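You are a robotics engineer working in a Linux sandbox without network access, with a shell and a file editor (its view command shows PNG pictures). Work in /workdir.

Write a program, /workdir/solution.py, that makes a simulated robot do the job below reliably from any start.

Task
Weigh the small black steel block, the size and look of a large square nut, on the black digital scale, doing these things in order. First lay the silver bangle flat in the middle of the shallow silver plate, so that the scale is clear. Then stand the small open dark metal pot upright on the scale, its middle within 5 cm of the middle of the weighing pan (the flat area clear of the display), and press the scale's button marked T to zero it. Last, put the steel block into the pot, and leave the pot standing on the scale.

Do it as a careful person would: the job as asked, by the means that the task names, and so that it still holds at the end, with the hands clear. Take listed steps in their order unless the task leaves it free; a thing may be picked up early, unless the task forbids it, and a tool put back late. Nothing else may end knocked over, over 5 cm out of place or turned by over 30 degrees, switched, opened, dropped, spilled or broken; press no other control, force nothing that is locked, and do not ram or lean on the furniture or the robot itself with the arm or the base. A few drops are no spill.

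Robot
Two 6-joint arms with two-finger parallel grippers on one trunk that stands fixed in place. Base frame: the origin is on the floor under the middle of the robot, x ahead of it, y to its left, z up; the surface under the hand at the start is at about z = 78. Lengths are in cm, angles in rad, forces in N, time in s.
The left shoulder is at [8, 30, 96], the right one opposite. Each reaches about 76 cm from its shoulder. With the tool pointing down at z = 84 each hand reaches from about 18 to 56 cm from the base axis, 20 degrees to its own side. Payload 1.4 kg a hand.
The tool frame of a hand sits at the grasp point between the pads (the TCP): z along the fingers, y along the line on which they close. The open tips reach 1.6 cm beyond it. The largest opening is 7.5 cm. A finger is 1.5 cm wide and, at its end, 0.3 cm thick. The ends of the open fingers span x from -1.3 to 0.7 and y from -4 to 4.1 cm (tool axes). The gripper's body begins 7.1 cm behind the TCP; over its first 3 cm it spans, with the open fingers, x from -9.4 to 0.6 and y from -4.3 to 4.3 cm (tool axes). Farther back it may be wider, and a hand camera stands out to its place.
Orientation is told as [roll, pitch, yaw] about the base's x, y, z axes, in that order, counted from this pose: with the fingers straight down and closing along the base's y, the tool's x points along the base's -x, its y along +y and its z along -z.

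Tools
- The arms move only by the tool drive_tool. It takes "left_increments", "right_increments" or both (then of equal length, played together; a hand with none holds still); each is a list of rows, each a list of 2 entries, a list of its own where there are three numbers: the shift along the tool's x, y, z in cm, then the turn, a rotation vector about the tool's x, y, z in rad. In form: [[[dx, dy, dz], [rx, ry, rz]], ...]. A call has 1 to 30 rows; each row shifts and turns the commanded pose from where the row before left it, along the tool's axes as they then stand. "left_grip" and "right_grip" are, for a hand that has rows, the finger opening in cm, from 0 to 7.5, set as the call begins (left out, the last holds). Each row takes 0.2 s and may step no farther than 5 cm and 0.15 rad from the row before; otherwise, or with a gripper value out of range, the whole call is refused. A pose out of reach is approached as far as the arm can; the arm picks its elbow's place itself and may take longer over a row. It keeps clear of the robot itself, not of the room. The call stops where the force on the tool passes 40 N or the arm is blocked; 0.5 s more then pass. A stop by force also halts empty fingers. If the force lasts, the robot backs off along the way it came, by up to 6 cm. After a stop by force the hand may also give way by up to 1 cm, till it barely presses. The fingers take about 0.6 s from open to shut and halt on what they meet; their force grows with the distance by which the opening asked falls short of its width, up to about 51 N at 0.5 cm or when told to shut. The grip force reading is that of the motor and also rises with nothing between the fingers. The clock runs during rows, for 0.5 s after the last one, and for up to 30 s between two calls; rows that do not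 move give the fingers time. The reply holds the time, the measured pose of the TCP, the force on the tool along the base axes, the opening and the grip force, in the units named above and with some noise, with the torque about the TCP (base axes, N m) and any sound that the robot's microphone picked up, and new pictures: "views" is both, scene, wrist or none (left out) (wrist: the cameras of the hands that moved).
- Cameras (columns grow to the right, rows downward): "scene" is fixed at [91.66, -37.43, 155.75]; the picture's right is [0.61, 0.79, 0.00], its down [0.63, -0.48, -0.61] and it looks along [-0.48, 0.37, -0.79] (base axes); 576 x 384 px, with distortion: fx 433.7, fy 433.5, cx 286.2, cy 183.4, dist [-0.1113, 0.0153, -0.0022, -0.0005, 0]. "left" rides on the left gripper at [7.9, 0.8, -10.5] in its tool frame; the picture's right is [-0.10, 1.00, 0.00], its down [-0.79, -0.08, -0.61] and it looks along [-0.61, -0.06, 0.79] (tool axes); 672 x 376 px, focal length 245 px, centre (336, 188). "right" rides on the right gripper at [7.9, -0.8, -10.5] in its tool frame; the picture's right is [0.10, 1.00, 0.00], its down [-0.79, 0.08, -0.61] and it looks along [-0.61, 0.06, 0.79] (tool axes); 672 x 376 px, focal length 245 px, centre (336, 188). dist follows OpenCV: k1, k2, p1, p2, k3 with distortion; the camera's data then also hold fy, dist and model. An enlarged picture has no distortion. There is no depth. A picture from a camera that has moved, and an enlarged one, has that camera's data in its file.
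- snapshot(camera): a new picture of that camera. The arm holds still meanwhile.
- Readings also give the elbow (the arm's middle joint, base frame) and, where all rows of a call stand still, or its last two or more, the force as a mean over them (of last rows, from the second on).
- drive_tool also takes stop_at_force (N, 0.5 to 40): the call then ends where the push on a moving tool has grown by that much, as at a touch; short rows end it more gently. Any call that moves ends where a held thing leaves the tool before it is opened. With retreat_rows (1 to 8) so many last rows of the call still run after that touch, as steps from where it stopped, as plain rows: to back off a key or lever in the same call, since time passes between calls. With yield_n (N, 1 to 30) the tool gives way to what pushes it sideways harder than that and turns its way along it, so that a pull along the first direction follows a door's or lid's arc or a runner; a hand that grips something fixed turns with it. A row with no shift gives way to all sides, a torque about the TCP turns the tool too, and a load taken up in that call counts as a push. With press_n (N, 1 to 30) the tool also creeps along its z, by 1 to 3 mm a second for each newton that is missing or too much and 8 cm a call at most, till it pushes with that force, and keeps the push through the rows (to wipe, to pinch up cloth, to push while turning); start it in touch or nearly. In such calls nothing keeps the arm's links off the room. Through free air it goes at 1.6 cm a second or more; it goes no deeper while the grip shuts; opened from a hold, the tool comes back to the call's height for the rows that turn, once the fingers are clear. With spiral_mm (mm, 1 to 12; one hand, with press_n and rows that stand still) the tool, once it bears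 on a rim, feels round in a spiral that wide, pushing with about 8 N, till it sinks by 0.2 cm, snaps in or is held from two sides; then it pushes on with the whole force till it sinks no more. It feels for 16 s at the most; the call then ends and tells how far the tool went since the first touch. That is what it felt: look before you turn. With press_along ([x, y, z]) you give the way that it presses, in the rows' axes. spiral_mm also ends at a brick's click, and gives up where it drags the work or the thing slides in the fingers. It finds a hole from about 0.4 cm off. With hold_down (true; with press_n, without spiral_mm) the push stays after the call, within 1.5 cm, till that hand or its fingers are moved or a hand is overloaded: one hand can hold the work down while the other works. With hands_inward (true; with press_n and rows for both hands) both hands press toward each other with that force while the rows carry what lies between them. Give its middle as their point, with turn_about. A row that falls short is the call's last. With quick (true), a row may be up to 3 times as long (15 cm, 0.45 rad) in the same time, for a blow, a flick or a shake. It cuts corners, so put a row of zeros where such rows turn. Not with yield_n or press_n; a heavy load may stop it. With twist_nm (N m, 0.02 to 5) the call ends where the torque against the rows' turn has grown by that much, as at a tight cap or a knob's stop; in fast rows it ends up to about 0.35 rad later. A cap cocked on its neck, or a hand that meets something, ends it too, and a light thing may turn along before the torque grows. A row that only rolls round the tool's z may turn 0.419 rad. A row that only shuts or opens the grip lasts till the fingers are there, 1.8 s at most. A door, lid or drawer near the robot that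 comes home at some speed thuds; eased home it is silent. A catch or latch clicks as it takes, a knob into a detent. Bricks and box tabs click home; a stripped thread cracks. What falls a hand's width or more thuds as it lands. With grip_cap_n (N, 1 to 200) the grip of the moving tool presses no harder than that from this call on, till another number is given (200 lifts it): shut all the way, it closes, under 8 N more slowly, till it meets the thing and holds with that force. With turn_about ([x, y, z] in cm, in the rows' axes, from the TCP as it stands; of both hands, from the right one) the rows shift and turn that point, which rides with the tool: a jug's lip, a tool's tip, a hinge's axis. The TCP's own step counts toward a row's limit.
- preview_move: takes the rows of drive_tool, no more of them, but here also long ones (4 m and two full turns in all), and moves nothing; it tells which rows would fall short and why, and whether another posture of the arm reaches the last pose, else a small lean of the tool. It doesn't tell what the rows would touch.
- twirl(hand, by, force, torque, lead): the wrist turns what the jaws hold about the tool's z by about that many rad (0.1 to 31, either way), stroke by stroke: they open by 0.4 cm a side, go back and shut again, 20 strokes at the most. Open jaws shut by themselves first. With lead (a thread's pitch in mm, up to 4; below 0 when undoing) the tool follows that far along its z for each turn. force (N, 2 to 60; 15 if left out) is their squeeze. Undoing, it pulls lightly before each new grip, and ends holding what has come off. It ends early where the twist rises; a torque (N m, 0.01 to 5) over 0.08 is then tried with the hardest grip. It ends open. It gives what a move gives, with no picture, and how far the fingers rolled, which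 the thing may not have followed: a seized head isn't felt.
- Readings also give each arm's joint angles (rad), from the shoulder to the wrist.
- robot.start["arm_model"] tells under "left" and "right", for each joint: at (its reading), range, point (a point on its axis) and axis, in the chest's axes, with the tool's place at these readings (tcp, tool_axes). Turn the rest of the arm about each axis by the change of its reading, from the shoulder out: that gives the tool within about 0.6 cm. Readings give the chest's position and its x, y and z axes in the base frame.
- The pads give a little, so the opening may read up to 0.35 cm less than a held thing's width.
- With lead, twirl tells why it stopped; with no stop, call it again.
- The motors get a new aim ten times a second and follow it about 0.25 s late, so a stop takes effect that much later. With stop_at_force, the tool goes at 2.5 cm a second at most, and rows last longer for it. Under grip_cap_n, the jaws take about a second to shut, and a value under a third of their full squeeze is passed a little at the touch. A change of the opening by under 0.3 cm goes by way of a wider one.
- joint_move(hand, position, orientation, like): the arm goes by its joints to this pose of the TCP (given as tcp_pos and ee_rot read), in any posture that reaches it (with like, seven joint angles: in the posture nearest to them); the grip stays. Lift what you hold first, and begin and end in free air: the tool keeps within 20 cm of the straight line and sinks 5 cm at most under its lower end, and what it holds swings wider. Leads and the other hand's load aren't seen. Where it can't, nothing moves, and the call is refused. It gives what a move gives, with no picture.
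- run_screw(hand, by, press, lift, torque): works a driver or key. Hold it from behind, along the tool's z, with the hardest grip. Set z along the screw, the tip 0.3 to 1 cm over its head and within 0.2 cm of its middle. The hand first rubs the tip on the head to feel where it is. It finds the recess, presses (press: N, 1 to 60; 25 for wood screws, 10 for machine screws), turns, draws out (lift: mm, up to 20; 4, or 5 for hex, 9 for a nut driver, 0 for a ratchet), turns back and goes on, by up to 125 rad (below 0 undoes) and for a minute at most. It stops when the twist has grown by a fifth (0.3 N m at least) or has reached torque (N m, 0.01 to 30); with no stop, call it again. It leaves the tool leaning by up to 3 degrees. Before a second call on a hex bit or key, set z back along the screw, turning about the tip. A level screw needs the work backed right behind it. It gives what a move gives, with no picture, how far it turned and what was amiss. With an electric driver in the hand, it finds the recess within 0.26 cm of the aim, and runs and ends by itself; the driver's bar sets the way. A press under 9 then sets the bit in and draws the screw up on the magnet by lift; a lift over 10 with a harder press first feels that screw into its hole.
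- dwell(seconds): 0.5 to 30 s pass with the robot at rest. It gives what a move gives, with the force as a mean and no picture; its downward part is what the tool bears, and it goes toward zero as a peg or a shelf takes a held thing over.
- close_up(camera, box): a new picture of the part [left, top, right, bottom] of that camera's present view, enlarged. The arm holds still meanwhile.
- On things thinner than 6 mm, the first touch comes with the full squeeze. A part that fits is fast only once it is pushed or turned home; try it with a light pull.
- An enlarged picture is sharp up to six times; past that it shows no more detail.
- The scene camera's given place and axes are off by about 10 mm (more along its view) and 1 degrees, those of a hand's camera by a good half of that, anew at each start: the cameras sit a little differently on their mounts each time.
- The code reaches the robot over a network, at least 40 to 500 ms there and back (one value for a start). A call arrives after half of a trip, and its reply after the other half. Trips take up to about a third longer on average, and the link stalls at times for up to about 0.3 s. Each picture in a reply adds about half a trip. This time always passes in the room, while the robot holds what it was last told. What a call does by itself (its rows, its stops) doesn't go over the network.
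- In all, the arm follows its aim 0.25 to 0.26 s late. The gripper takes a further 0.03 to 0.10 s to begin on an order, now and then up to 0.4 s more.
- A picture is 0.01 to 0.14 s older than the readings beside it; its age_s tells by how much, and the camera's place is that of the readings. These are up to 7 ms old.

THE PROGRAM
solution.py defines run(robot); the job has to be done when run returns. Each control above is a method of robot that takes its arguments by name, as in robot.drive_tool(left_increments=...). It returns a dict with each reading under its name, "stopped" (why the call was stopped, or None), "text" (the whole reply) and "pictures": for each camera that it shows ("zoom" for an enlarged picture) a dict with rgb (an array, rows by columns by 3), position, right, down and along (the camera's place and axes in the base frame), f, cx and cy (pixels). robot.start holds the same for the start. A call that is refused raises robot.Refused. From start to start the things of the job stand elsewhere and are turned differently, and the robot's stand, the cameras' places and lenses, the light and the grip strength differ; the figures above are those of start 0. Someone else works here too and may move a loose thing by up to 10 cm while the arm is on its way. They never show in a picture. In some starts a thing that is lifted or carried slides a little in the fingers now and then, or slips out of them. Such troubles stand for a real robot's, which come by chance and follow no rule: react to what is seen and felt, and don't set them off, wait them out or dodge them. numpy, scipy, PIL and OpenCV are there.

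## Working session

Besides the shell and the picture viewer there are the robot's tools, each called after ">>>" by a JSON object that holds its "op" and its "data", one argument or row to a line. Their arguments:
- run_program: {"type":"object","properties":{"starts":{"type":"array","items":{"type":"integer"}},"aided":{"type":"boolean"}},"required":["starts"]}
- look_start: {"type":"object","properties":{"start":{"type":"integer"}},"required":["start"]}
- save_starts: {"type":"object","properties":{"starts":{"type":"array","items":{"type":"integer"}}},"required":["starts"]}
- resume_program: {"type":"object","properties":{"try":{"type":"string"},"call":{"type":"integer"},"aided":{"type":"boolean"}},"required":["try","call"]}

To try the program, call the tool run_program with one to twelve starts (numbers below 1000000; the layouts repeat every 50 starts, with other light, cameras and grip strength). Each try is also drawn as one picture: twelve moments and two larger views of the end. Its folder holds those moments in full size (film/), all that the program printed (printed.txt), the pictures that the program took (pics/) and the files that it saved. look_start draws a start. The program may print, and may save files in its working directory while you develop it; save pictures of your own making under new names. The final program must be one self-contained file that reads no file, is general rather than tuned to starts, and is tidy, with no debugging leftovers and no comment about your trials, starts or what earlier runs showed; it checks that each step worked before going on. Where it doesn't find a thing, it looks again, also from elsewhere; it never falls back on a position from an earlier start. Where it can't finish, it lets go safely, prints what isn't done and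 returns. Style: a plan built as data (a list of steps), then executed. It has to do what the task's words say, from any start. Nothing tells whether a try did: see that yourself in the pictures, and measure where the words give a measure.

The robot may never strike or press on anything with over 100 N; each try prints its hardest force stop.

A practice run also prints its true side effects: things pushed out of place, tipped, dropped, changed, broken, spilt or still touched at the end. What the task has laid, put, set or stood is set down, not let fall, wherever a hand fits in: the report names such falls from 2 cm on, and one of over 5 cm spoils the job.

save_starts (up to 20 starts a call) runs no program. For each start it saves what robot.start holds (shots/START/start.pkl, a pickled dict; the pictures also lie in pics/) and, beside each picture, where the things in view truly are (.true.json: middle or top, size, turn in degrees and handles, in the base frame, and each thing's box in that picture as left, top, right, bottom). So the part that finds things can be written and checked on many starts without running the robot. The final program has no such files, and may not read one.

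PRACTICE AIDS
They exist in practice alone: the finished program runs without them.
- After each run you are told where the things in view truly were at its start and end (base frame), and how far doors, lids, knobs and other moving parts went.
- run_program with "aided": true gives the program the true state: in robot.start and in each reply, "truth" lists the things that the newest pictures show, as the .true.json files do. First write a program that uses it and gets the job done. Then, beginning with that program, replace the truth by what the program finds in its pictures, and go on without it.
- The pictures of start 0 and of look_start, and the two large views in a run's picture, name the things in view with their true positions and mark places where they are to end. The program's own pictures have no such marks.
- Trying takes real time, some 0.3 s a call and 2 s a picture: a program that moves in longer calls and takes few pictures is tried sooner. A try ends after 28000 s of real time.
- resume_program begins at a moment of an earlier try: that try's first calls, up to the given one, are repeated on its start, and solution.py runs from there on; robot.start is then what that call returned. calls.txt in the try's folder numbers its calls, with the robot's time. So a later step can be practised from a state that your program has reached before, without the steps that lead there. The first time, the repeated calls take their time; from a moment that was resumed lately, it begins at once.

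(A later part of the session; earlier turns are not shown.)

View /workdir/dev/m0.png

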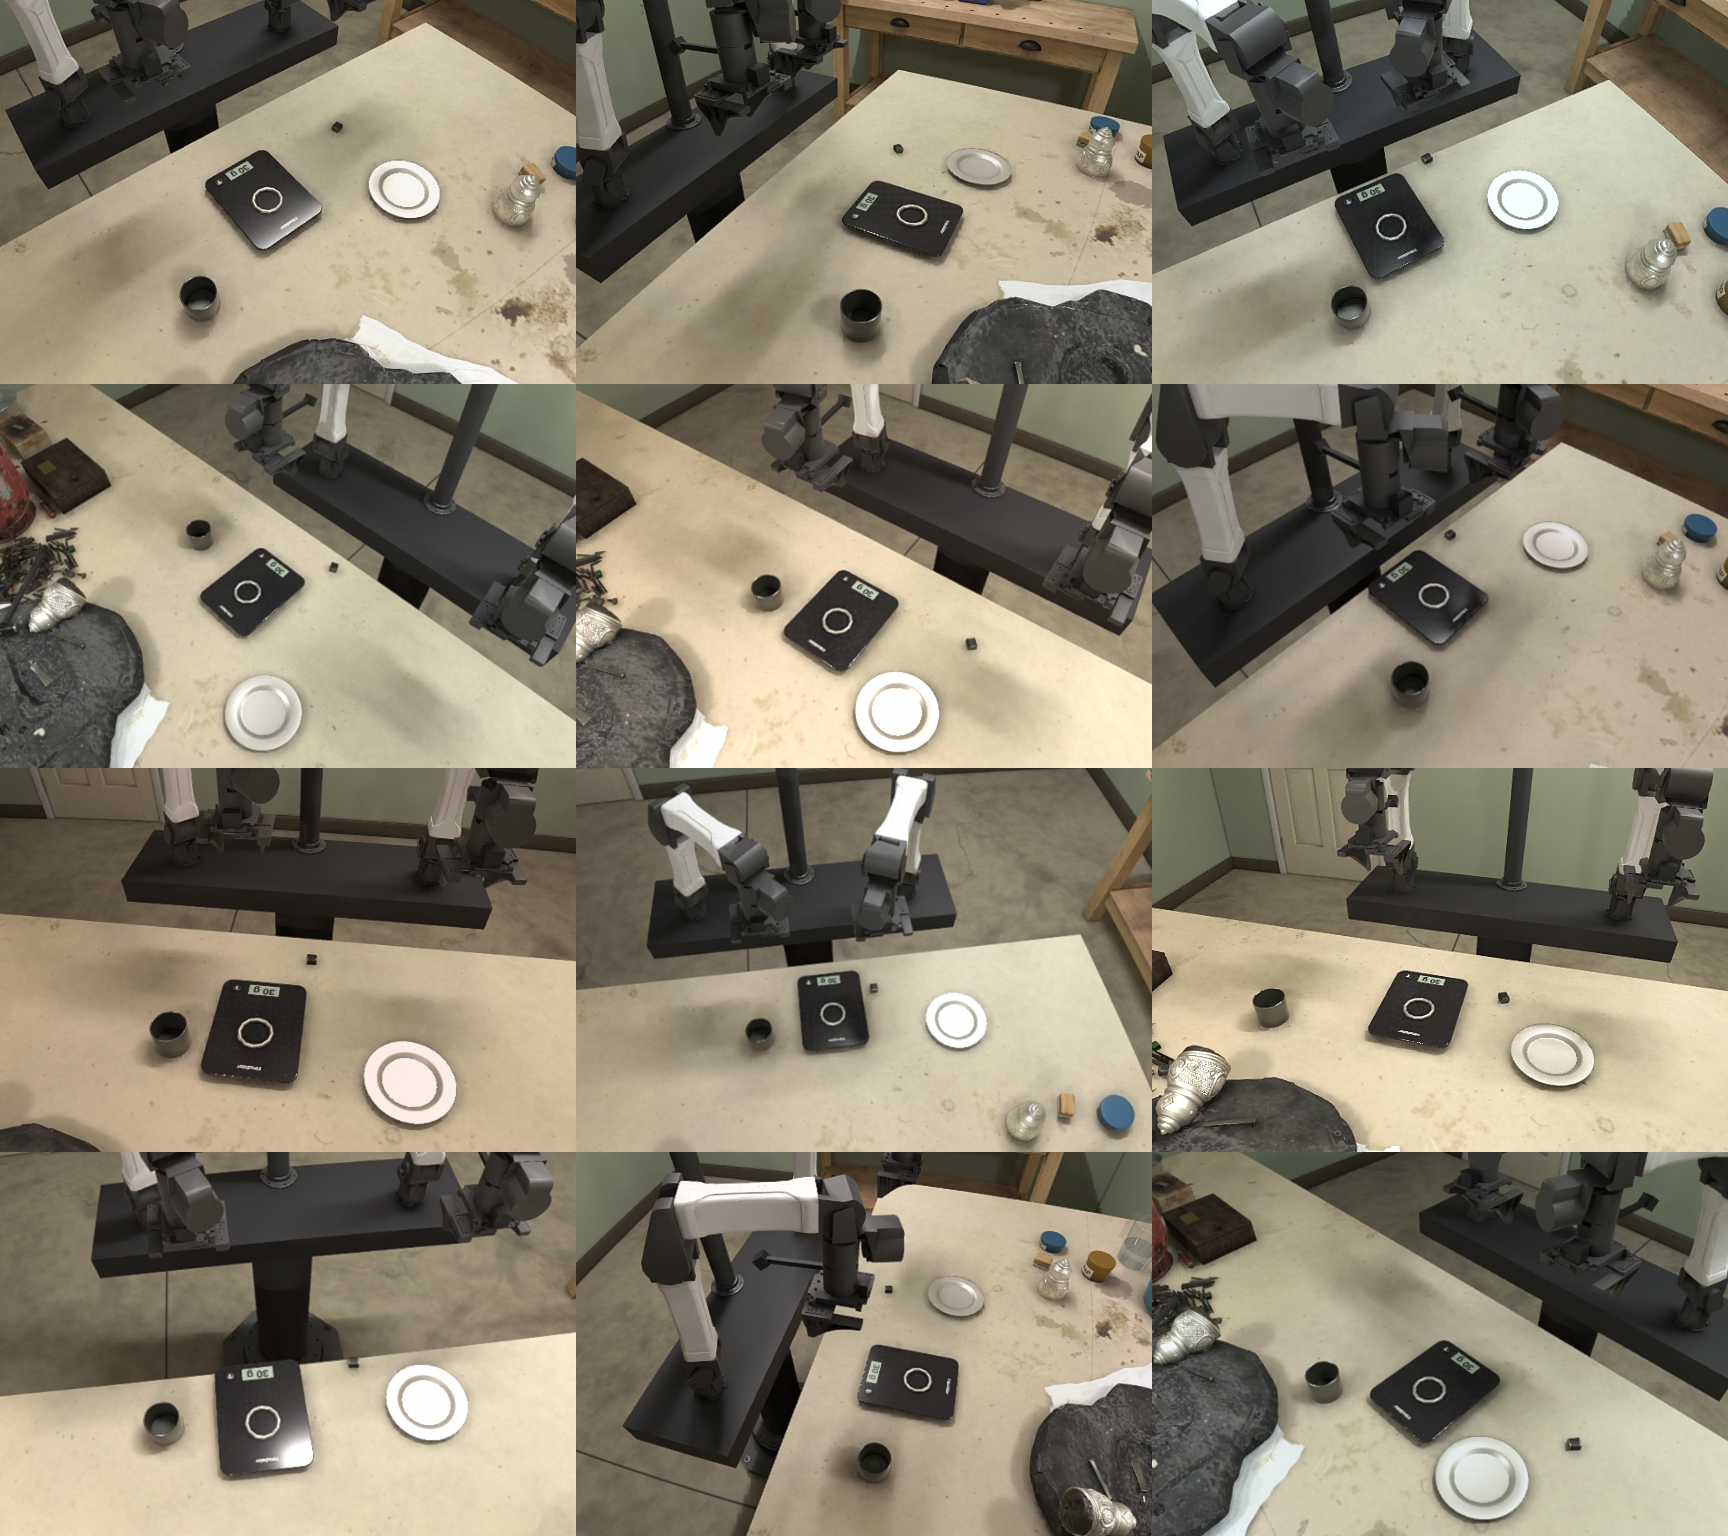

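View /workdir/dev/m1.png

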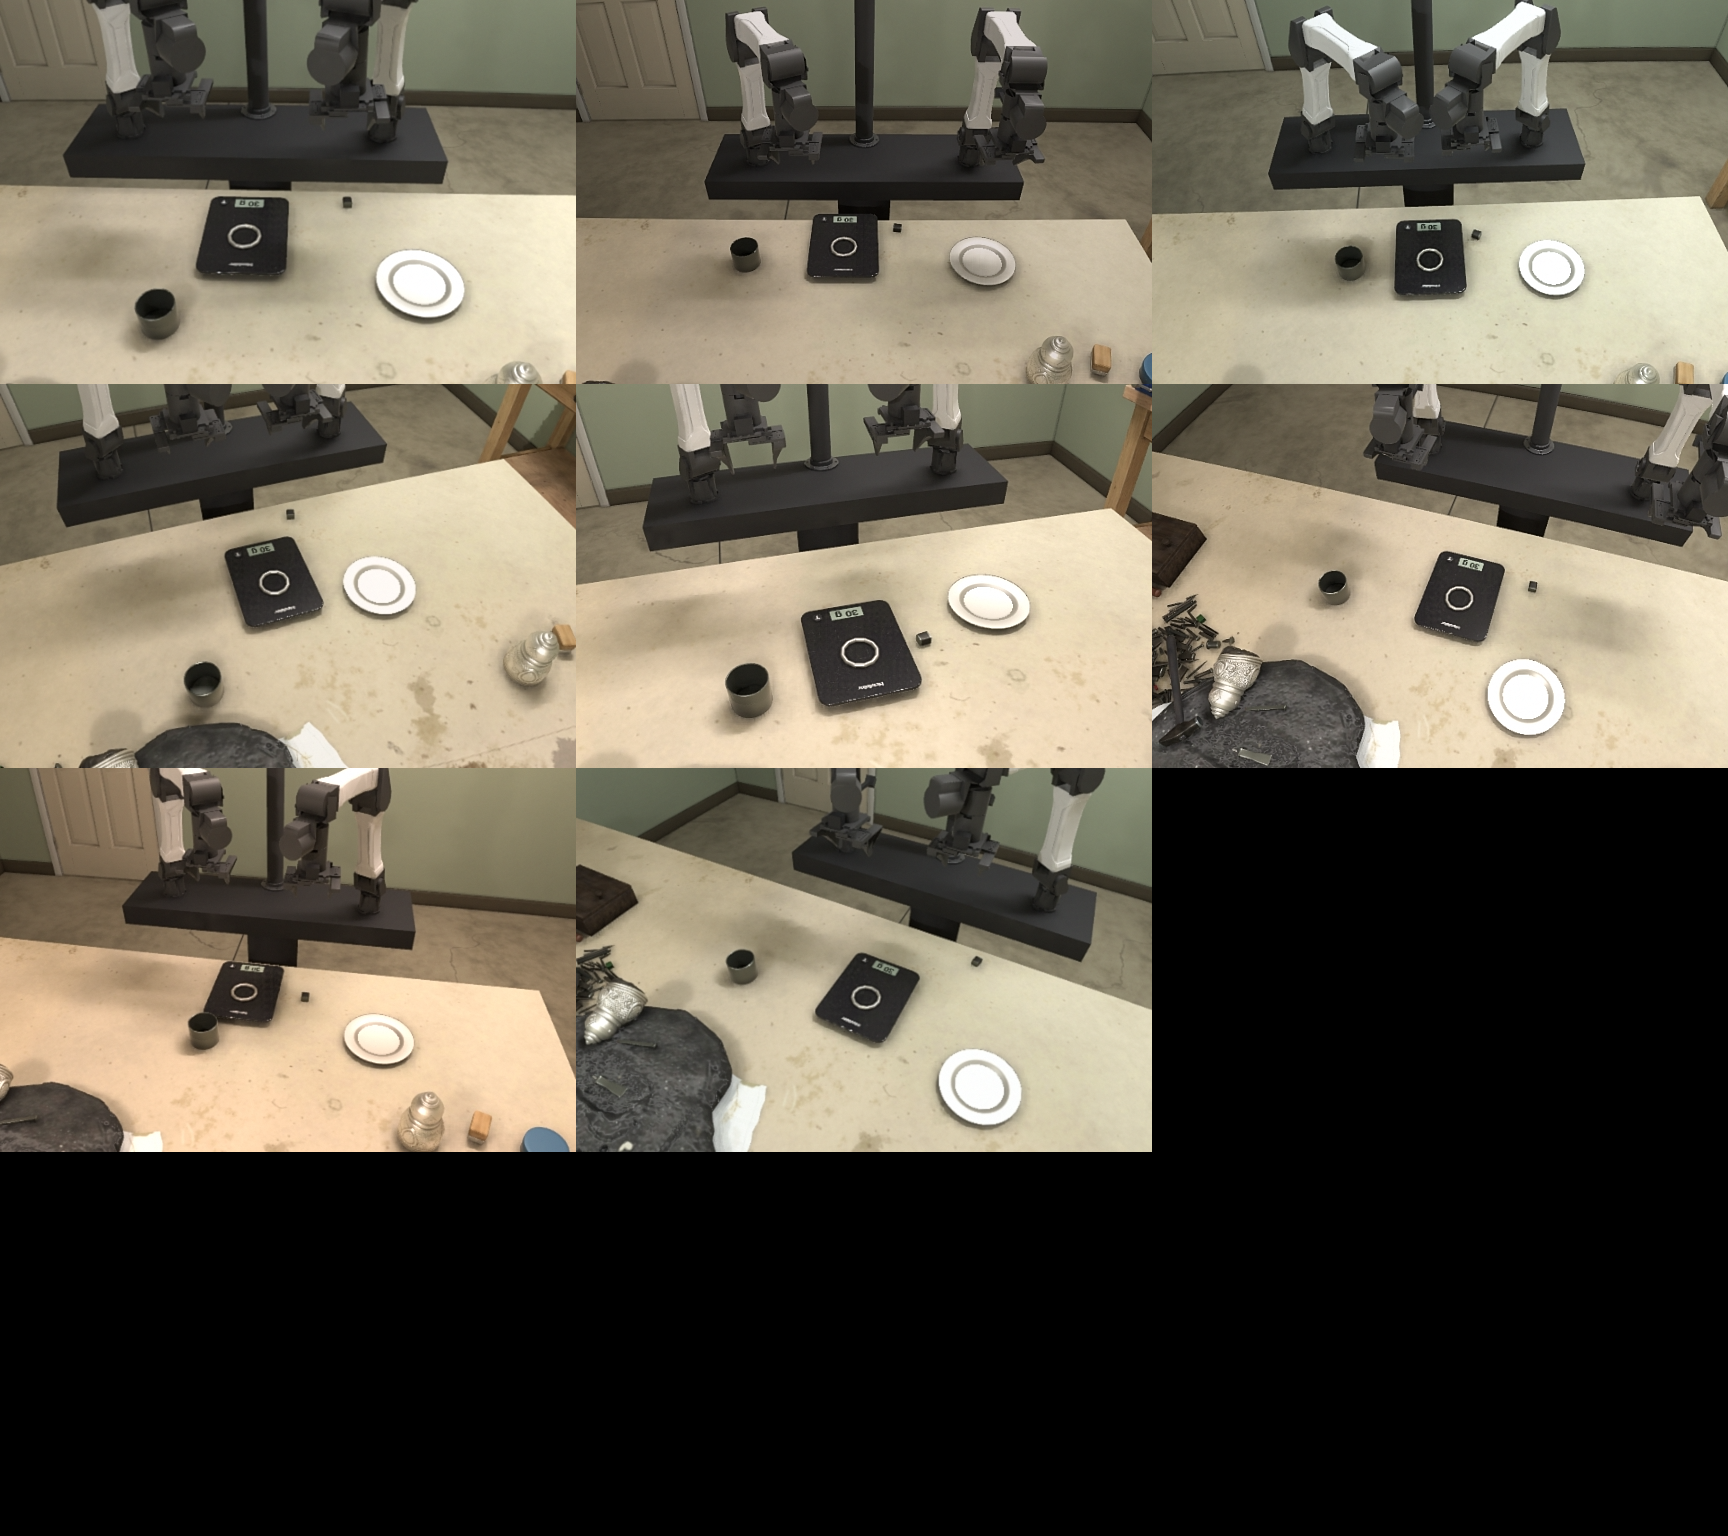

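```bash
cd /workdir; python3 -c "
from PIL import Image
W=Image.new('RGB',(672*2,376*3))
for j,i in enumerate([2,5,12]):
    W.paste(Image.open(f'shots/{i}/pics/000_right.png'),(0,376*j))
    W.paste(Image.open(f'shots/{i}/pics/000_left.png'),(672,376*j))
W.save(f'dev/w.png')
"
```

```text
(no output)
```

View /workdir/dev/w.png

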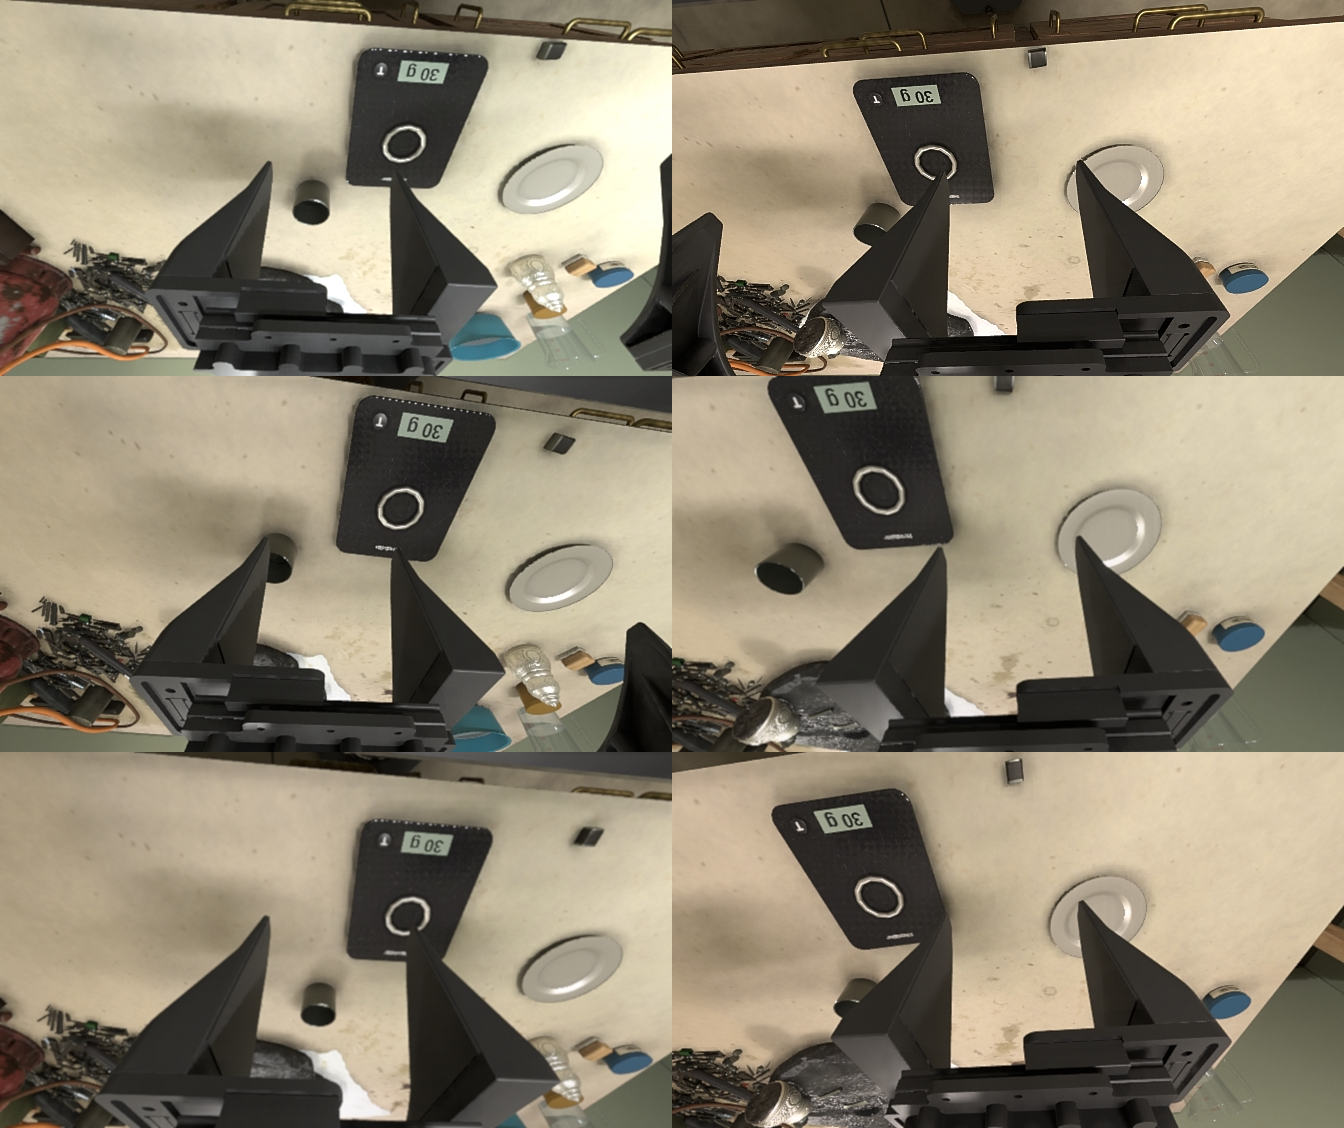

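```bash
cd /workdir; cat > dev/cams.py <<'E'
import pickle,numpy as np
from scipy.spatial.transform import Rotation as Ro
np.set_printoptions(precision=3,suppress=True,linewidth=200)
R0=np.diag([-1,1,-1.])
for i in range(20):
    s=pickle.load(open(f'shots/{i}/start.pkl','rb'))
    for h in ['left','right']:
        p=s['pictures'][h]
        R=Ro.from_euler('xyz',s[h+'_ee_rot']).as_matrix()@R0
        print(i,h[0],R.T@(p['position']-s[h+'_tcp_pos']),R.T@p['right'],R.T@p['along'],p['f'],p['cx'],p['cy'],p['rgb'].shape[:2],p.get('dist'))
E
python3 dev/cams.py
```

```text
0 l [  8.008   0.713 -10.469] [-0.098  0.995  0.002] [-0.609 -0.061  0.791] 245.4 336.0 188.0 (376, 672) None
0 r [  7.745  -0.75  -10.503] [ 0.098  0.995 -0.   ] [-0.608  0.06   0.792] 245.4 336.0 188.0 (376, 672) None
1 l [  7.811   0.729 -10.479] [-0.099  0.995  0.001] [-0.61  -0.061  0.79 ] 245.4 336.0 188.0 (376, 672) None
1 r [  8.093  -0.712 -10.528] [ 0.095  0.995 -0.001] [-0.61   0.059  0.791] 245.4 336.0 188.0 (376, 672) None
2 l [  8.006   0.836 -10.492] [-0.096  0.995  0.001] [-0.609 -0.06   0.791] 245.4 336.0 188.0 (376, 672) None
2 r [  7.812  -0.897 -10.516] [0.099 0.995 0.001] [-0.61  0.06  0.79] 245.4 336.0 188.0 (376, 672) None
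3 l [  7.86    0.687 -10.472] [-0.098  0.995 -0.001] [-0.608 -0.059  0.792] 245.4 336.0 188.0 (376, 672) None
3 r [  7.95   -0.631 -10.51 ] [ 0.097  0.995 -0.001] [-0.608  0.061  0.791] 245.4 336.0 188.0 (376, 672) None
4 l [  7.84    0.874 -10.423] [-0.099  0.995  0.002] [-0.609 -0.062  0.791] 245.4 336.0 188.0 (376, 672) None
4 r [  8.063  -0.805 -10.487] [0.097 0.995 0.001] [-0.609  0.059  0.791] 245.4 336.0 188.0 (376, 672) None
5 l [  7.9     0.659 -10.464] [-0.095  0.995  0.002] [-0.609 -0.06   0.791] 245.4 336.0 188.0 (376, 672) None
5 r [  7.872  -0.57  -10.518] [0.099 0.995 0.002] [-0.609  0.059  0.791] 245.4 336.0 188.0 (376, 672) None
6 l [  8.008   0.801 -10.448] [-0.097  0.995 -0.002] [-0.609 -0.058  0.791] 245.4 336.0 188.0 (376, 672) None
6 r [  7.833  -0.871 -10.511] [ 0.099  0.995 -0.002] [-0.609  0.062  0.79 ] 245.4 336.0 188.0 (376, 672) None
7 l [  7.892   0.87  -10.44 ] [-0.098  0.995 -0.001] [-0.609 -0.06   0.791] 245.4 336.0 188.0 (376, 672) None
7 r [  7.968  -0.915 -10.514] [ 0.095  0.995 -0.001] [-0.609  0.059  0.791] 245.4 336.0 188.0 (376, 672) None
8 l [  7.976   0.85  -10.448] [-0.097  0.995 -0.001] [-0.609 -0.059  0.791] 245.4 336.0 188.0 (376, 672) None
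8 r [  7.899  -0.916 -10.522] [ 0.098  0.995 -0.   ] [-0.608  0.06   0.791] 245.4 336.0 188.0 (376, 672) None
9 l [  7.924   0.922 -10.431] [-0.1    0.995 -0.001] [-0.609 -0.06   0.791] 245.4 336.0 188.0 (376, 672) None
9 r [  8.179  -0.967 -10.413] [ 0.096  0.995 -0.001] [-0.608  0.06   0.792] 245.4 336.0 188.0 (376, 672) None
10 l [  7.848   0.896 -10.425] [-0.098  0.995  0.   ] [-0.608 -0.06   0.792] 245.4 336.0 188.0 (376, 672) None
10 r [  8.098  -0.865 -10.501] [ 0.096  0.995 -0.001] [-0.608  0.059  0.791] 245.4 336.0 188.0 (376, 672) None
11 l [  7.846   0.852 -10.446] [-0.098  0.995 -0.001] [-0.61  -0.059  0.791] 245.4 336.0 188.0 (376, 672) None
11 r [  8.047  -0.895 -10.525] [ 0.096  0.995 -0.001] [-0.609  0.06   0.791] 245.4 336.0 188.0 (376, 672) None
12 l [  7.978   0.824 -10.45 ] [-0.096  0.995 -0.002] [-0.61  -0.057  0.79 ] 245.4 336.0 188.0 (376, 672) None
12 r [  7.893  -0.912 -10.498] [ 0.099  0.995 -0.002] [-0.609  0.062  0.79 ] 245.4 336.0 188.0 (376, 672) None
13 l [  8.01    0.816 -10.498] [-0.098  0.995 -0.001] [-0.609 -0.059  0.791] 245.4 336.0 188.0 (376, 672) None
13 r [  7.794  -0.931 -10.515] [0.098 0.995 0.   ] [-0.609  0.06   0.791] 245.4 336.0 188.0 (376, 672) None
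14 l [  7.864   0.866 -10.426] [-0.098  0.995 -0.   ] [-0.61 -0.06  0.79] 245.4 336.0 188.0 (376, 672) None
14 r [  8.043  -0.899 -10.503] [ 0.096  0.995 -0.   ] [-0.61   0.059  0.79 ] 245.4 336.0 188.0 (376, 672) None
15 l [  7.981   0.887 -10.471] [-0.097  0.995 -0.001] [-0.611 -0.058  0.789] 245.4 336.0 188.0 (376, 672) None
15 r [  7.888  -0.903 -10.517] [0.099 0.995 0.   ] [-0.611  0.06   0.789] 245.4 336.0 188.0 (376, 672) None
16 l [  7.948   0.667 -10.427] [-0.098  0.995  0.001] [-0.608 -0.061  0.792] 245.4 336.0 188.0 (376, 672) None
16 r [  7.798  -0.609 -10.493] [ 0.097  0.995 -0.001] [-0.608  0.06   0.791] 245.4 336.0 188.0 (376, 672) None
17 l [  7.872   0.811 -10.452] [-0.096  0.995 -0.001] [-0.609 -0.059  0.791] 245.4 336.0 188.0 (376, 672) None
17 r [  8.059  -0.827 -10.502] [ 0.097  0.995 -0.   ] [-0.61  0.06  0.79] 245.4 336.0 188.0 (376, 672) None
18 l [  7.802   0.71  -10.437] [-0.097  0.995  0.001] [-0.608 -0.06   0.792] 245.4 336.0 188.0 (376, 672) None
18 r [  8.043  -0.645 -10.487] [0.098 0.995 0.   ] [-0.607  0.059  0.792] 245.4 336.0 188.0 (376, 672) None
19 l [  8.03    0.854 -10.442] [-0.097  0.995  0.   ] [-0.61  -0.059  0.791] 245.4 336.0 188.0 (376, 672) None
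19 r [  7.782  -0.908 -10.493] [0.098 0.995 0.001] [-0.608  0.059  0.792] 245.4 336.0 188.0 (376, 672) None
```

```bash
cd /workdir; cat > dev/kin.py <<'E'
import pickle,numpy as np
from scipy.spatial.transform import Rotation as Ro
from scipy.optimize import least_squares
np.set_printoptions(precision=2,suppress=True,linewidth=200)
R0=np.diag([-1,1,-1.])
s=pickle.load(open('shots/0/start.pkl','rb'))
def fk(m,q):
    R=np.eye(3);t=np.zeros(3)
    for k in range(7):
        a=np.array(m['axis'][k]);p=np.array(m['point'][k])
        if not a.any(): continue
        Q=Ro.from_rotvec(a/np.linalg.norm(a)*(q[k]-m['at'][k])).as_matrix()
        t=t+R@(p-Q@p);R=R@Q
    return R@np.array(m['tcp'])+t+[0,0,96],R@np.array(m['tool_axes']).T
def ik(m,p,R):
    idx=[0,1,3,4,5,6]
    rg=np.array(m['range'])[idx]
    def f(x):
        q=np.zeros(7);q[idx]=x
        pp,RR=fk(m,q)
        return np.r_[pp-p,20*Ro.from_matrix(RR@R.T).as_rotvec()]
    r=least_squares(f,np.array(m['at'])[idx],bounds=(rg[:,0],rg[:,1]))
    return r.x,np.linalg.norm(r.fun)
if __name__=='__main__':
    m=s['arm_model']['left']
    for z in [80,84,90,96]:
      for tilt in [-20,-10,0,10,20,30,40,50,60]:
        ok=[]
        for r in range(10,80,1):
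            R=Ro.from_euler('y',-np.radians(tilt)).as_matrix()@R0
            q,e=ik(m,np.array([6+r,30,z]),R)
            if e<0.05: ok.append((r,q))
        print(z,tilt,ok[0][0],ok[0][1],ok[-1][0],ok[-1][1])
E
time python3 dev/kin.py
```

```text
80 -20 10 [-0.    0.22  2.55  0.72  1.57 -0.  ] 39 [-0.    1.19  0.8   1.5   1.57 -0.  ]
80 -10 10 [-0.    0.02  2.68  0.62  1.57 -0.  ] 44 [-0.    1.28  0.56  1.48  1.57 -0.  ]
80 0 10 [-0.   -0.21  2.8   0.55  1.57 -0.  ] 48 [-0.    1.26  0.54  1.33  1.57 -0.  ]
80 10 10 [-0.   -0.48  2.93  0.52  1.57 -0.  ] 52 [-0.    1.24  0.59  1.15  1.57 -0.  ]
80 20 10 [-0.   -0.82  3.03  0.58  1.57 -0.  ] 57 [-0.    1.36  0.35  1.08  1.57 -0.  ]
80 30 15 [-0.   -0.67  3.05  0.23  1.57 -0.  ] 61 [-0.    1.32  0.48  0.82  1.57 -0.  ]
80 40 21 [-0.   -0.35  3.05 -0.26  1.57 -0.  ] 65 [-0.    1.34  0.5   0.6   1.57 -0.  ]
80 50 26 [-0.   -0.02  3.04 -0.75  1.57 -0.  ] 69 [-0.    1.44  0.39  0.44  1.57 -0.  ]
80 60 30 [-0.    0.32  3.02 -1.25  1.57 -0.  ] 72 [-0.    1.48  0.44  0.18  1.57 -0.  ]
84 -20 10 [-0.    0.07  2.49  0.93  1.57 -0.  ] 37 [-0.    1.02  0.97  1.49  1.57 -0.  ]
84 -10 10 [-0.   -0.14  2.6   0.86  1.57 -0.  ] 43 [-0.    1.17  0.62  1.53  1.57 -0.  ]
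84 0 10 [-0.   -0.37  2.7   0.81  1.57 -0.  ] 47 [-0.    1.16  0.59  1.39  1.57 -0.  ]
84 10 10 [-0.   -0.62  2.8   0.79  1.57 -0.  ] 52 [-0.    1.33  0.24  1.4   1.57 -0.  ]
84 20 10 [-0.   -0.92  2.89  0.83  1.57 -0.  ] 56 [-0.    1.23  0.45  1.11  1.57 -0.  ]
84 30 10 [-0.   -1.27  2.95  0.94  1.57 -0.  ] 60 [-0.    1.2   0.55  0.86  1.57 -0.  ]
84 40 12 [-0.   -1.49  3.02  0.91  1.57 -0.  ] 64 [-0.    1.21  0.61  0.63  1.57 -0.  ]
84 50 23 [-0.   -0.6   3.05 -0.18  1.57 -0.  ] 68 [-0.    1.27  0.58  0.42  1.57 -0.  ]
84 60 29 [-0.   -0.12  3.03 -0.81  1.57 -0.  ] 72 [-0.    1.43  0.37  0.29  1.57 -0.  ]
90 -20 10 [-0.   -0.08  2.36  1.22  1.57 -0.  ] 33 [-0.    0.77  1.19  1.53  1.57 -0.  ]
90 -10 10 [-0.   -0.28  2.43  1.16  1.57 -0.  ] 39 [-0.    0.88  0.94  1.5   1.57 -0.  ]
90 0 10 [-0.   -0.48  2.51  1.12  1.57 -0.  ] 45 [-0.    1.02  0.62  1.5   1.57 -0.  ]
90 10 10 [-0.   -0.7   2.58  1.09  1.57 -0.  ] 50 [-0.    1.15  0.34  1.47  1.57 -0.  ]
90 20 10 [-0.   -0.93  2.65  1.08  1.57 -0.  ] 54 [-0.    1.09  0.5   1.21  1.57 -0.  ]
90 30 10 [-0.   -1.18  2.71  1.09  1.57 -0.  ] 59 [-0.    1.24  0.24  1.14  1.57 -0.  ]
90 40 10 [-0.   -1.45  2.76  1.13  1.57 -0.  ] 63 [-0.    1.15  0.49  0.81  1.57 -0.  ]
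90 50 14 [-0.   -1.5   2.86  0.91  1.57 -0.  ] 67 [-0.    1.17  0.54  0.56  1.57 -0.  ]
90 60 18 [-0.   -1.52  2.99  0.63  1.57 -0.  ] 71 [-0.    1.27  0.46  0.37  1.57 -0.  ]
96 -20 10 [-0.   -0.17  2.18  1.48  1.57 -0.  ] 24 [-0.    0.36  1.59  1.54  1.57 -0.  ]
96 -10 10 [-0.   -0.33  2.23  1.42  1.57 -0.  ] 33 [-0.    0.57  1.21  1.53  1.57 -0.  ]
96 0 10 [-0.   -0.51  2.28  1.37  1.57 -0.  ] 40 [-0.    0.73  0.91  1.5   1.57 -0.  ]
96 10 10 [-0.   -0.69  2.34  1.32  1.57 -0.  ] 47 [-0.    0.96  0.47  1.54  1.57 -0.  ]
96 20 10 [-0.   -0.88  2.4   1.27  1.57 -0.  ] 51 [-0.    0.92  0.56  1.31  1.57 -0.  ]
96 30 10 [-0.   -1.07  2.46  1.23  1.57 -0.  ] 56 [-0.    0.99  0.48  1.15  1.57 -0.  ]
96 40 10 [-0.   -1.28  2.52  1.2   1.57 -0.  ] 61 [-0.    1.08  0.38  0.98  1.57 -0.  ]
96 50 10 [-0.04 -1.5   2.57  1.19  1.54 -0.03] 65 [-0.    1.04  0.55  0.68  1.57 -0.  ]
96 60 15 [-0.   -1.51  2.72  0.89  1.57 -0.  ] 69 [-0.    1.09  0.58  0.43  1.57 -0.  ]
real	1m44.506s
user	1m44.324s
sys	0m0.245s
```

```bash
cd /workdir; cat > dev/probe_lib.py <<'E'
import numpy as np, pickle
from scipy.spatial.transform import Rotation as Ro
np.set_printoptions(precision=2,suppress=True,linewidth=200)
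R0=np.diag([-1,1,-1.])
LOG=[]
def pose(r,h): return np.array(r[h+'_tcp_pos']),Ro.from_euler('xyz',r[h+'_ee_rot']).as_matrix()@R0
def ori(yaw=0,tilt=0,roll=0):
    return Ro.from_euler('z',yaw,degrees=True).as_matrix()@Ro.from_euler('y',-tilt,degrees=True).as_matrix()@Ro.from_euler('z',roll,degrees=True).as_matrix()@R0
def rows(p0,Ra,p1,Rb,step=3,astep=0.12):
    p1=np.array(p1,float)
    rv=Ro.from_matrix(Ra.T@Rb).as_rotvec()
    n=int(max(1,np.ceil(np.linalg.norm(p1-p0)/step),np.ceil(np.linalg.norm(rv)/astep)))
    out=[]
    for i in range(n):
        R=Ra@Ro.from_rotvec(rv*i/n).as_matrix()
        out.append([(R.T@(p1-p0)/n).tolist(),(rv/n).tolist()])
    return out
class P:
    def __init__(s,robot):
        s.robot=robot;s.r=robot.start;s.cmd={h:pose(s.r,h) for h in('left','right')}
        LOG.append(('start',s.r))
    def go(s,h,p,R,grip=None,views='none',step=3,tag='',still=0,**k):
        rr=rows(*s.cmd[h],p,R,step)+[[[0,0,0],[0,0,0]]]*still
        a={h+'_increments':rr,'views':views,**k}
        if grip is not None:a[h+'_grip']=grip
        s.r=r=s.robot.drive_tool(**a)
        s.cmd[h]=(np.array(p,float),R)
        pm,Rm=pose(r,h)
        print(tag,h,'t',r['time_s'],'cmd',np.array(p),'err',pm-p,'rot',np.degrees(Ro.from_matrix(Rm@R.T).as_rotvec()),'F',r[h+'_force'],'w',r[h+'_grip_width'],r[h+'_grip_force'],r['stopped'])
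        LOG.append((tag,r,h,np.array(p,float),R))
        return r
    def zoom(s,cam,box,tag=''):
        r=s.robot.close_up(camera=cam,box=[int(b) for b in box]);LOG.append((tag,r));return r
    def snap(s,cam,tag=''):
        r=s.robot.snapshot(camera=cam);LOG.append((tag,r));return r
    def save(s): pickle.dump(LOG,open('log.pkl','wb'))
def truth(r): return {t['name']:t for t in r['truth']}
E
cat dev/probe_lib.py > solution.py; cat >> solution.py <<'E'
def run(robot):
    p=P(robot)
    print(type(robot.start['truth']), [m for m in dir(robot) if not m.startswith('_')])
    T=robot.start['truth']
    if isinstance(T,dict): T=T['things']
    T={t['name']:t for t in T}
    r=p.zoom('scene',[200,150,340,250],'z');print(r['text'],{k:(v if k!='rgb' else v.shape) for k,v in r['pictures']['zoom'].items()},r.keys())
    p.zoom('scene',[152,266,248,330],'z')
    p.zoom('scene',[289,95,385,159],'z')
    p.zoom('scene',[356,156,452,220],'z')
    for i in range(3): p.go('right',*p.cmd['right'],tag='still')
    r=p.go('right',[35,-12,95],ori(0,0),views='wrist',tag='a');print(r['text'])
    for i in range(2): p.go('right',*p.cmd['right'],tag='still')
    p.go('right',[45,-8,90],ori(20,10),views='wrist',tag='b')
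    p.go('right',[48,-7,85],ori(28,20),views='wrist',tag='c')
    for d in [0.2,0.4,0.6,0.8,0.6,0.4,0.2,0,-0.2]: p.go('right',[48,-7+d,85],ori(28,20),tag='y')
    for d in [0.2,0.4,0.6,0.8,0.6,0.4,0.2,0,-0.2]: p.go('right',[48,-7,85+d],ori(28,20),tag='z')
    p.go('right',[48,-7,86],ori(28,20,90),views='both',tag='d')
    p.go('right',[48,-7,86],ori(28,0,0),views='wrist',tag='e',grip=2)
    p.go('right',[38,-12,85],ori(28,0,0),views='wrist',tag='f',grip=0,still=3)
    p.go('right',[38,-22,95],ori(0,0,0),tag='g',grip=7.5)
    p.go('right',[54,-29.6,89],ori(0,20,0),views='wrist',tag='pot')
    p.go('left',[41,20.7,84],ori(-15,0,0),views='wrist',tag='block')
    p.zoom('left',[236,40,436,200],'z')
    p.go('left',[58,19.6,87],ori(-10,25,0),views='both',tag='plate')
    print(robot.preview_move(left_increments=[[[0,0,30],[0,0,0]]])['text'])
    p.save()
E
```

```text
(no output)
```

>>> {"op": "run_program", "data": {
  "starts": [0],
  "aided": true
}}

```text
start 0: the program ran to its end; ended at 40 s after 39 calls; force stops 0; side effects: none; picture: runs/002_start0/film.png
truly, at the start (base frame, cm): silver bangle middle [48.8, -6.6, 80.1], turned -90.0 degrees; silver plate top [64.3, 19.6, 78.5], turned -101.0 degrees; punch pot middle [59.2, -29.6, 80.7], turned -70.0 degrees; scale pan top [48.8, -6.6, 79.8], turned -90.0 degrees; scale tare button middle [38.4, -12.1, 79.9], slid to -0.0 (shut 0.0, open 0.2); steel die block middle [41.1, 20.7, 78.8], turned 106.0 degrees; scale middle [47.0, -6.6, 78.9], turned -90.0 degrees; middle left upper drawer middle [42.7, -12.5, 63.7], slid to 0.0 (shut 0.0, open 34.0); silver offering plate middle [64.3, 19.6, 78.8], turned -101.0 degrees; far left upper drawer middle [42.7, 44.5, 63.7], slid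 to 0.0 (shut 0.0, open 34.0)
truly, at the end (base frame, cm): silver bangle middle [48.8, -6.6, 80.1], turned -90.0 degrees; silver plate top [64.3, 19.6, 78.5], turned -101.0 degrees; punch pot middle [59.2, -29.6, 80.7], turned -70.0 degrees; scale pan top [48.8, -6.6, 79.8], turned -90.0 degrees; scale tare button middle [38.4, -12.1, 79.9], slid to -0.0 (shut 0.0, open 0.2); steel die block middle [41.1, 20.7, 78.8], turned 106.0 degrees; silver offering plate middle [64.3, 19.6, 78.8], turned -101.0 degrees; scale middle [47.0, -6.6, 78.9], turned -90.0 degrees; finished hollow crown middle [83.0, 34.4, 84.1], turned -90.0 degrees; silver crown middle [85.1, -39.5, 87.5], turned -87.0 degrees; doming punch middle [75.0, -51.7, 78.5], turned -69.0 degrees; tracing punch middle [86.6, -31.5, 85.1], turned -67.0 degrees; stub punch middle [77.1, -54.1, 79.0], turned 111.0 degrees; round punch middle [73.7, -57.9, 78.2], turned -99.0 degrees; felt buff middle [81.0, 45.9, 79.7], turned -20.0 degrees; round punch middle [74.6, -58.1, 78.4], turned -97.0 degrees
truly, parts that move: scale tare button slides from 0 (shut) to 2 (open) mm: -0 at the start, -0 to -0 on the way, -0 at the end; middle left upper drawer slides from 0 (shut) to 340 (open) mm: 0 at the start, 0 to 0 on the way, 0 at the end; far left upper drawer slides from 0 (shut) to 340 (open) mm: 0 at the start, 0 to 0 on the way, 0 at the end; middle left lower drawer slides from 0 (shut) to 340 (open) mm: 0 at the start, 0 to 0 on the way, 0 at the end
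] w 7.5 0.1 None
y right t 13.3 cmd [48.  -6.6 85. ] err [0.01 0.22 0.21] rot [ 0.23 -0.2  -0.06] F [4.5, 2.8, 1.4] w 7.5 0.1 None
y right t 14.1 cmd [48.  -6.8 85. ] err [-0.07  0.18  0.01] rot [ 0.09  0.05 -0.06] F [2.9, 1.3, 1.0] w 7.5 0.0 None
y right t 14.9 cmd [48 -7 85] err [-0.18  0.13 -0.25] rot [-0.19  0.36 -0.1 ] F [4.0, 2.7, 0.0] w 7.5 0.0 None
y right t 15.6 cmd [48.  -7.2 85. ] err [-0.15  0.2  -0.28] rot [-0.19  0.36 -0.1 ] F [3.6, 1.8, -0.5] w 7.5 0.1 None
z right t 16.4 cmd [48.  -7.  85.2] err [-0.16  0.04 -0.46] rot [-0.19  0.36 -0.1 ] F [0.5, -0.2, -1.4] w 7.5 0.0 None
z right t 17.2 cmd [48.  -7.  85.4] err [-0.25 -0.02 -0.67] rot [-0.32  0.61 -0.1 ] F [-0.1, -0.3, -2.2] w 7.5 0.1 None
z right t 18.1 cmd [48.  -7.  85.6] err [-0.28 -0.08 -0.82] rot [-0.43  0.81 -0.1 ] F [-2.6, -1.7, -2.3] w 7.5 0.0 None
z right t 18.9 cmd [48.  -7.  85.8] err [-0.25  0.05 -0.71] rot [-0.38  0.71  0.02] F [6.5, 2.8, -1.4] w 7.5 0.0 None
z right t 19.7 cmd [48.  -7.  85.6] err [-0.22 -0.02 -0.55] rot [-0.38  0.71 -0.1 ] F [2.9, 1.0, 0.1] w 7.5 0.1 None
z right t 20.5 cmd [48.  -7.  85.4] err [-0.16  0.04 -0.33] rot [-0.27  0.51 -0.1 ] F [2.0, 1.7, -0.1] w 7.5 0.1 None
z right t 21.2 cmd [48.  -7.  85.2] err [-0.08  0.05 -0.16] rot [-0.19  0.36 -0.1 ] F [3.9, 2.7, 0.6] w 7.5 0.1 None
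z right t 22.1 cmd [48 -7 85] err [-0.08  0.08 -0.13] rot [-0.08  0.16 -0.1 ] F [2.6, 2.4, 0.3] w 7.5 0.1 None
z right t 22.8 cmd [48.  -7.  84.8] err [-0.09  0.1  -0.05] rot [-0.08  0.16 -0.1 ] F [3.2, 1.7, 1.1] w 7.5 0.0 None
d right t 26.2 cmd [48 -7 86] err [-0.01 -0.14 -0.67] rot [-0.02  0.9  -0.48] F [1.0, -0.3, -0.7] w 7.5 0.0 None
e right t 29.7 cmd [48 -7 86] err [-0.69 -0.29 -0.62] rot [-1.04  0.19  3.98] F [2.1, 1.6, 0.0] w 2.02 0.0 None
f right t 31.7 cmd [ 38 -12  85] err [-0.32 -0.84 -0.39] rot [-0.05 -1.29  3.68] F [-5.8, -4.0, -0.2] w 0.0 37.6 None
g right t 33.3 cmd [ 38 -22  95] err [ 0.41 -0.83 -0.75] rot [-0.4  -0.18  3.49] F [2.0, 0.2, -0.2] w 7.49 0.0 None
pot right t 35.3 cmd [ 54.  -29.6  89. ] err [0.55 0.55 0.26] rot [ 0.02 -0.8   2.81] F [-10.7, 0.4, -1.8] w 7.49 0.0 None
block left t 37.5 cmd [41.  20.7 84. ] err [-0.26 -0.07  0.21] rot [0.18 0.25 0.5 ] F [-5.0, 1.7, 1.1] w 7.5 0.1 None
plate left t 39.5 cmd [58.  19.6 87. ] err [-0.33 -0.15  0.35] rot [-0.18  0.17 -0.41] F [-4.6, 0.8, -0.3] w 7.5 0.1 None
left hand would fall short: row 1 (row 1: the arm is stretched; short by 13.8 cm and 0.0 rad; no clear posture reaches the last pose from here)
```

```bash
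cd /workdir; ls runs/002_start0 runs/002_start0/pics | head -70; head -60 runs/002_start0/printed.txt | cut -c1-600
```

```text
runs/002_start0:
calls.txt
film
film.png
log.pkl
pics
printed.txt
solution.py

runs/002_start0/pics:
000_left.json
000_left.png
000_right.json
000_right.png
000_scene.json
000_scene.png
001_zoom.json
001_zoom.png
002_zoom.json
002_zoom.png
003_zoom.json
003_zoom.png
004_zoom.json
004_zoom.png
008_right.json
008_right.png
012_right.json
012_right.png
013_right.json
013_right.png
035_right.json
035_right.png
035_scene.json
035_scene.png
036_right.json
036_right.png
037_right.json
037_right.png
040_right.json
040_right.png
041_left.json
041_left.png
043_zoom.json
043_zoom.png
044_left.json
044_left.png
044_scene.json
044_scene.png
<class 'list'> ['Refused', 'start']
3.81 times; it has an f, cx and cy of its own {'position': array([ 91.66, -37.43, 155.75]), 'right': array([0.61, 0.79, 0.  ]), 'down': array([ 0.63, -0.48, -0.61]), 'along': array([-0.48,  0.37, -0.79]), 'f': 1652.8, 'cx': 350.4, 'cy': 127.7, 'age_s': 0.03, 'rgb': (384, 576, 3)} dict_keys(['stopped', 'text', '3.81 times; it has an f, cx and cy of its own', 'truth', 'pictures'])
still right t 1.3 cmd [ 27.25 -19.   102.57] err [ 0.01 -0.01  0.  ] rot [ 0.11  0.   -0.  ] F [-0.4, -0.5, -0.1] w 7.5 0.1 None
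still right t 2.1 cmd [ 27.25 -19.   102.57] err [ 0.01 -0.01  0.  ] rot [ 0.11  0.   -0.  ] F [-0.5, -0.5, 0.2] w 7.5 0.1 None
still right t 2.8 cmd [ 27.25 -19.   102.57] err [ 0.01 -0.01  0.  ] rot [ 0.11  0.   -0.  ] F [-0.5, 0.1, 0.2] w 7.5 0.1 None
a right t 4.5 cmd [ 35 -12  95] err [-0.61 -0.43  0.16] rot [0.11 0.52 0.11] F [-6.8, -4.3, -2.7] w 7.5 0.1 None
time_s: 4.5
left_tcp_pos: [30.54, 30.0, 102.57]
left_ee_rot: [0.007, 0.002, -0.01]
left_force: [0.0, 0.1, -0.2]
left_torque: [-0.02, 0.03, 0.03]
left_grip_width: 7.5
left_grip_force: 0.0
left_joint angles: [0.005, 0.08, 0.0, 1.56, 1.503, 1.578, -0.005]
left_elbow: [10.07, 29.92, 122.5]
right_tcp_pos: [34.39, -12.43, 95.16]
right_ee_rot: [0.002, 0.009, 0.002]
right_force: [-6.8, -4.3, -2.7]
right_torque: [0.02, 0.0, 0.07]
right_grip_width: 7.5
right_grip_force: 0.1
right_joint angles: [0.49, 0.396, 0.0, 1.461, 1.292, 1.566, 0.489]
right_elbow: [16.64, -24.33, 120.37]
right joints allow a turn about the tool's z of: [1.571, -2.618]
chest position: [0.0, 0.01, 95.98]
chest axes: [[1.0, 0.0, 0.0], [0.0, 1.0, 0.0], [0.0, 0.0, 1.0]]
still right t 5.3 cmd [ 35. -12.  95.] err [-0.54 -0.4   0.21] rot [0.11 0.4  0.11] F [-3.1, -2.5, -1.1] w 7.5 0.0 None
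still right t 6.1 cmd [ 35. -12.  95.] err [-0.54 -0.39  0.21] rot [0.11 0.4  0.11] F [-4.0, -2.3, -1.1] w 7.5 0.0 None
b right t 7.5 cmd [45 -8 90] err [-0.23 -0.29  0.09] rot [ 0.09  0.43 -0.37] F [-6.8, -4.0, -1.5] w 7.5 0.1 None
c right t 8.5 cmd [48 -7 85] err [0.46 0.13 0.56] rot [ 0.37 -0.71 -0.33] F [5.7, 3.7, 1.5] w 7.5 0.1 None
y right t 9.4 cmd [48.  -6.8 85. ] err [0.23 0.   0.4 ] rot [ 0.24 -0.45 -0.1 ] F [3.0, 1.3, 1.8] w 7.5 0.0 None
y right t 10.2 cmd [48.  -6.6 85. ] err [ 0.15 -0.07  0.35] rot [ 0.19 -0.35 -0.1 ] F [-2.3, -3.7, 1.9] w 7.5 0.0 None
y right t 11.0 cmd [48.  -6.4 85. ] err [ 0.04 -0.09  0.33] rot [ 0.19 -0.35  0.02] F [-1.5, -2.5, -0.2] w 7.5 0.1 None
y right t 11.8 cmd [48.  -6.2 85. ] err [-0.04 -0.1   0.19] rot [ 0.18 -0.22  0.04] F [-4.0, -2.3, -0.3] w 7.5 0.0 None
y right t 12.5 cmd [48.  -6.4 85. ] err [-0.01  0.05  0.19] rot [ 0.23 -0.2  -0.06] F [-1.9, -0.1, 0.4] w 7.5 0.1 None
y right t 13.3 cmd [48.  -6.6 85. ] err [0.01 0.22 0.21] rot [ 0.23 -0.2  -0.06] F [4.5, 2.8, 1.4] w 7.5 0.1 None
y right t 14.1 cmd [48.  -6.8 85. ] err [-0.07  0.18  0.01] rot [ 0.09  0.05 -0.06] F [2.9, 1.3, 1.0] w 7.5 0.0 None
y right t 14.9 cmd [48 -7 85] err [-0.18  0.13 -0.25] rot [-0.19  0.36 -0.1 ] F [4.0, 2.7, 0.0] w 7.5 0.0 None
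y right t 15.6 cmd [48.  -7.2 85. ] err [-0.15  0.2  -0.28] rot [-0.19  0.36 -0.1 ] F [3.6, 1.8, -0.5] w 7.5 0.1 None
z right t 16.4 cmd [48.  -7.  85.2] err [-0.16  0.04 -0.46] rot [-0.19  0.36 -0.1 ] F [0.5, -0.2, -1.4] w 7.5 0.0 None
z right t 17.2 cmd [48.  -7.  85.4] err [-0.25 -0.02 -0.67] rot [-0.32  0.61 -0.1 ] F [-0.1, -0.3, -2.2] w 7.5 0.1 None
z right t 18.1 cmd [48.  -7.  85.6] err [-0.28 -0.08 -0.82] rot [-0.43  0.81 -0.1 ] F [-2.6, -1.7, -2.3] w 7.5 0.0 None
z right t 18.9 cmd [48.  -7.  85.8] err [-0.25  0.05 -0.71] rot [-0.38  0.71  0.02] F [6.5, 2.8, -1.4] w 7.5 0.0 None
z right t 19.7 cmd [48.  -7.  85.6] err [-0.22 -0.02 -0.55] rot [-0.38  0.71 -0.1 ] F [2.9, 1.0, 0.1] w 7.5 0.1 None
z right t 20.5 cmd [48.  -7.  85.4] err [-0.16  0.04 -0.33] rot [-0.27  0.51 -0.1 ] F [2.0, 1.7, -0.1] w 7.5 0.1 None
z right t 21.2 cmd [48.  -7.  85.2] err [-0.08  0.05 -0.16] rot [-0.19  0.36 -0.1 ] F [3.9, 2.7, 0.6] w 7.5 0.1 None
z right t 22.1 cmd [48 -7 85] err [-0.08  0.08 -0.13] rot [-0.08  0.16 -0.1 ] F [2.6, 2.4, 0.3] w 7.5 0.1 None
z right t 22.8 cmd [48.  -7.  84.8] err [-0.09  0.1  -0.05] rot [-0.08  0.16 -0.1 ] F [3.2, 1.7, 1.1] w 7.5 0.0 None
d right t 26.2 cmd [48 -7 86] err [-0.01 -0.14 -0.67] rot [-0.02  0.9  -0.48] F [1.0, -0.3, -0.7] w 7.5 0.0 None
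e right t 29.7 cmd [48 -7 86] err [-0.69 -0.29 -0.62] rot [-1.04  0.19  3.98] F [2.1, 1.6, 0.0] w 2.02 0.0 None
f right t 31.7 cmd [ 38 -12  85] err [-0.32 -0.84 -0.39] rot [-0.05 -1.29  3.68] F [-5.8, -4.0, -0.2] w 0.0 37.6 None
g right t 33.3 cmd [ 38 -22  95] err [ 0.41 -0.83 -0.75] rot [-0.4  -0.18  3.49] F [2.0, 0.2, -0.2] w 7.49 0.0 None
pot right t 35.3 cmd [ 54.  -29.6  89. ] err [0.55 0.55 0.26] rot [ 0.02 -0.8   2.81] F [-10.7, 0.4, -1.8] w 7.49 0.0 None
block left t 37.5 cmd [41.  20.7 84. ] err [-0.26 -0.07  0.21] rot [0.18 0.25 0.5 ] F [-5.0, 1.7, 1.1] w 7.5 0.1 None
plate left t 39.5 cmd [58.  19.6 87. ] err [-0.33 -0.15  0.35] rot [-0.18  0.17 -0.41] F [-4.6, 0.8, -0.3] w 7.5 0.1 None
left hand would fall short: row 1 (row 1: the arm is stretched; short by 13.8 cm and 0.0 rad; no clear posture reaches the last pose from here)
```

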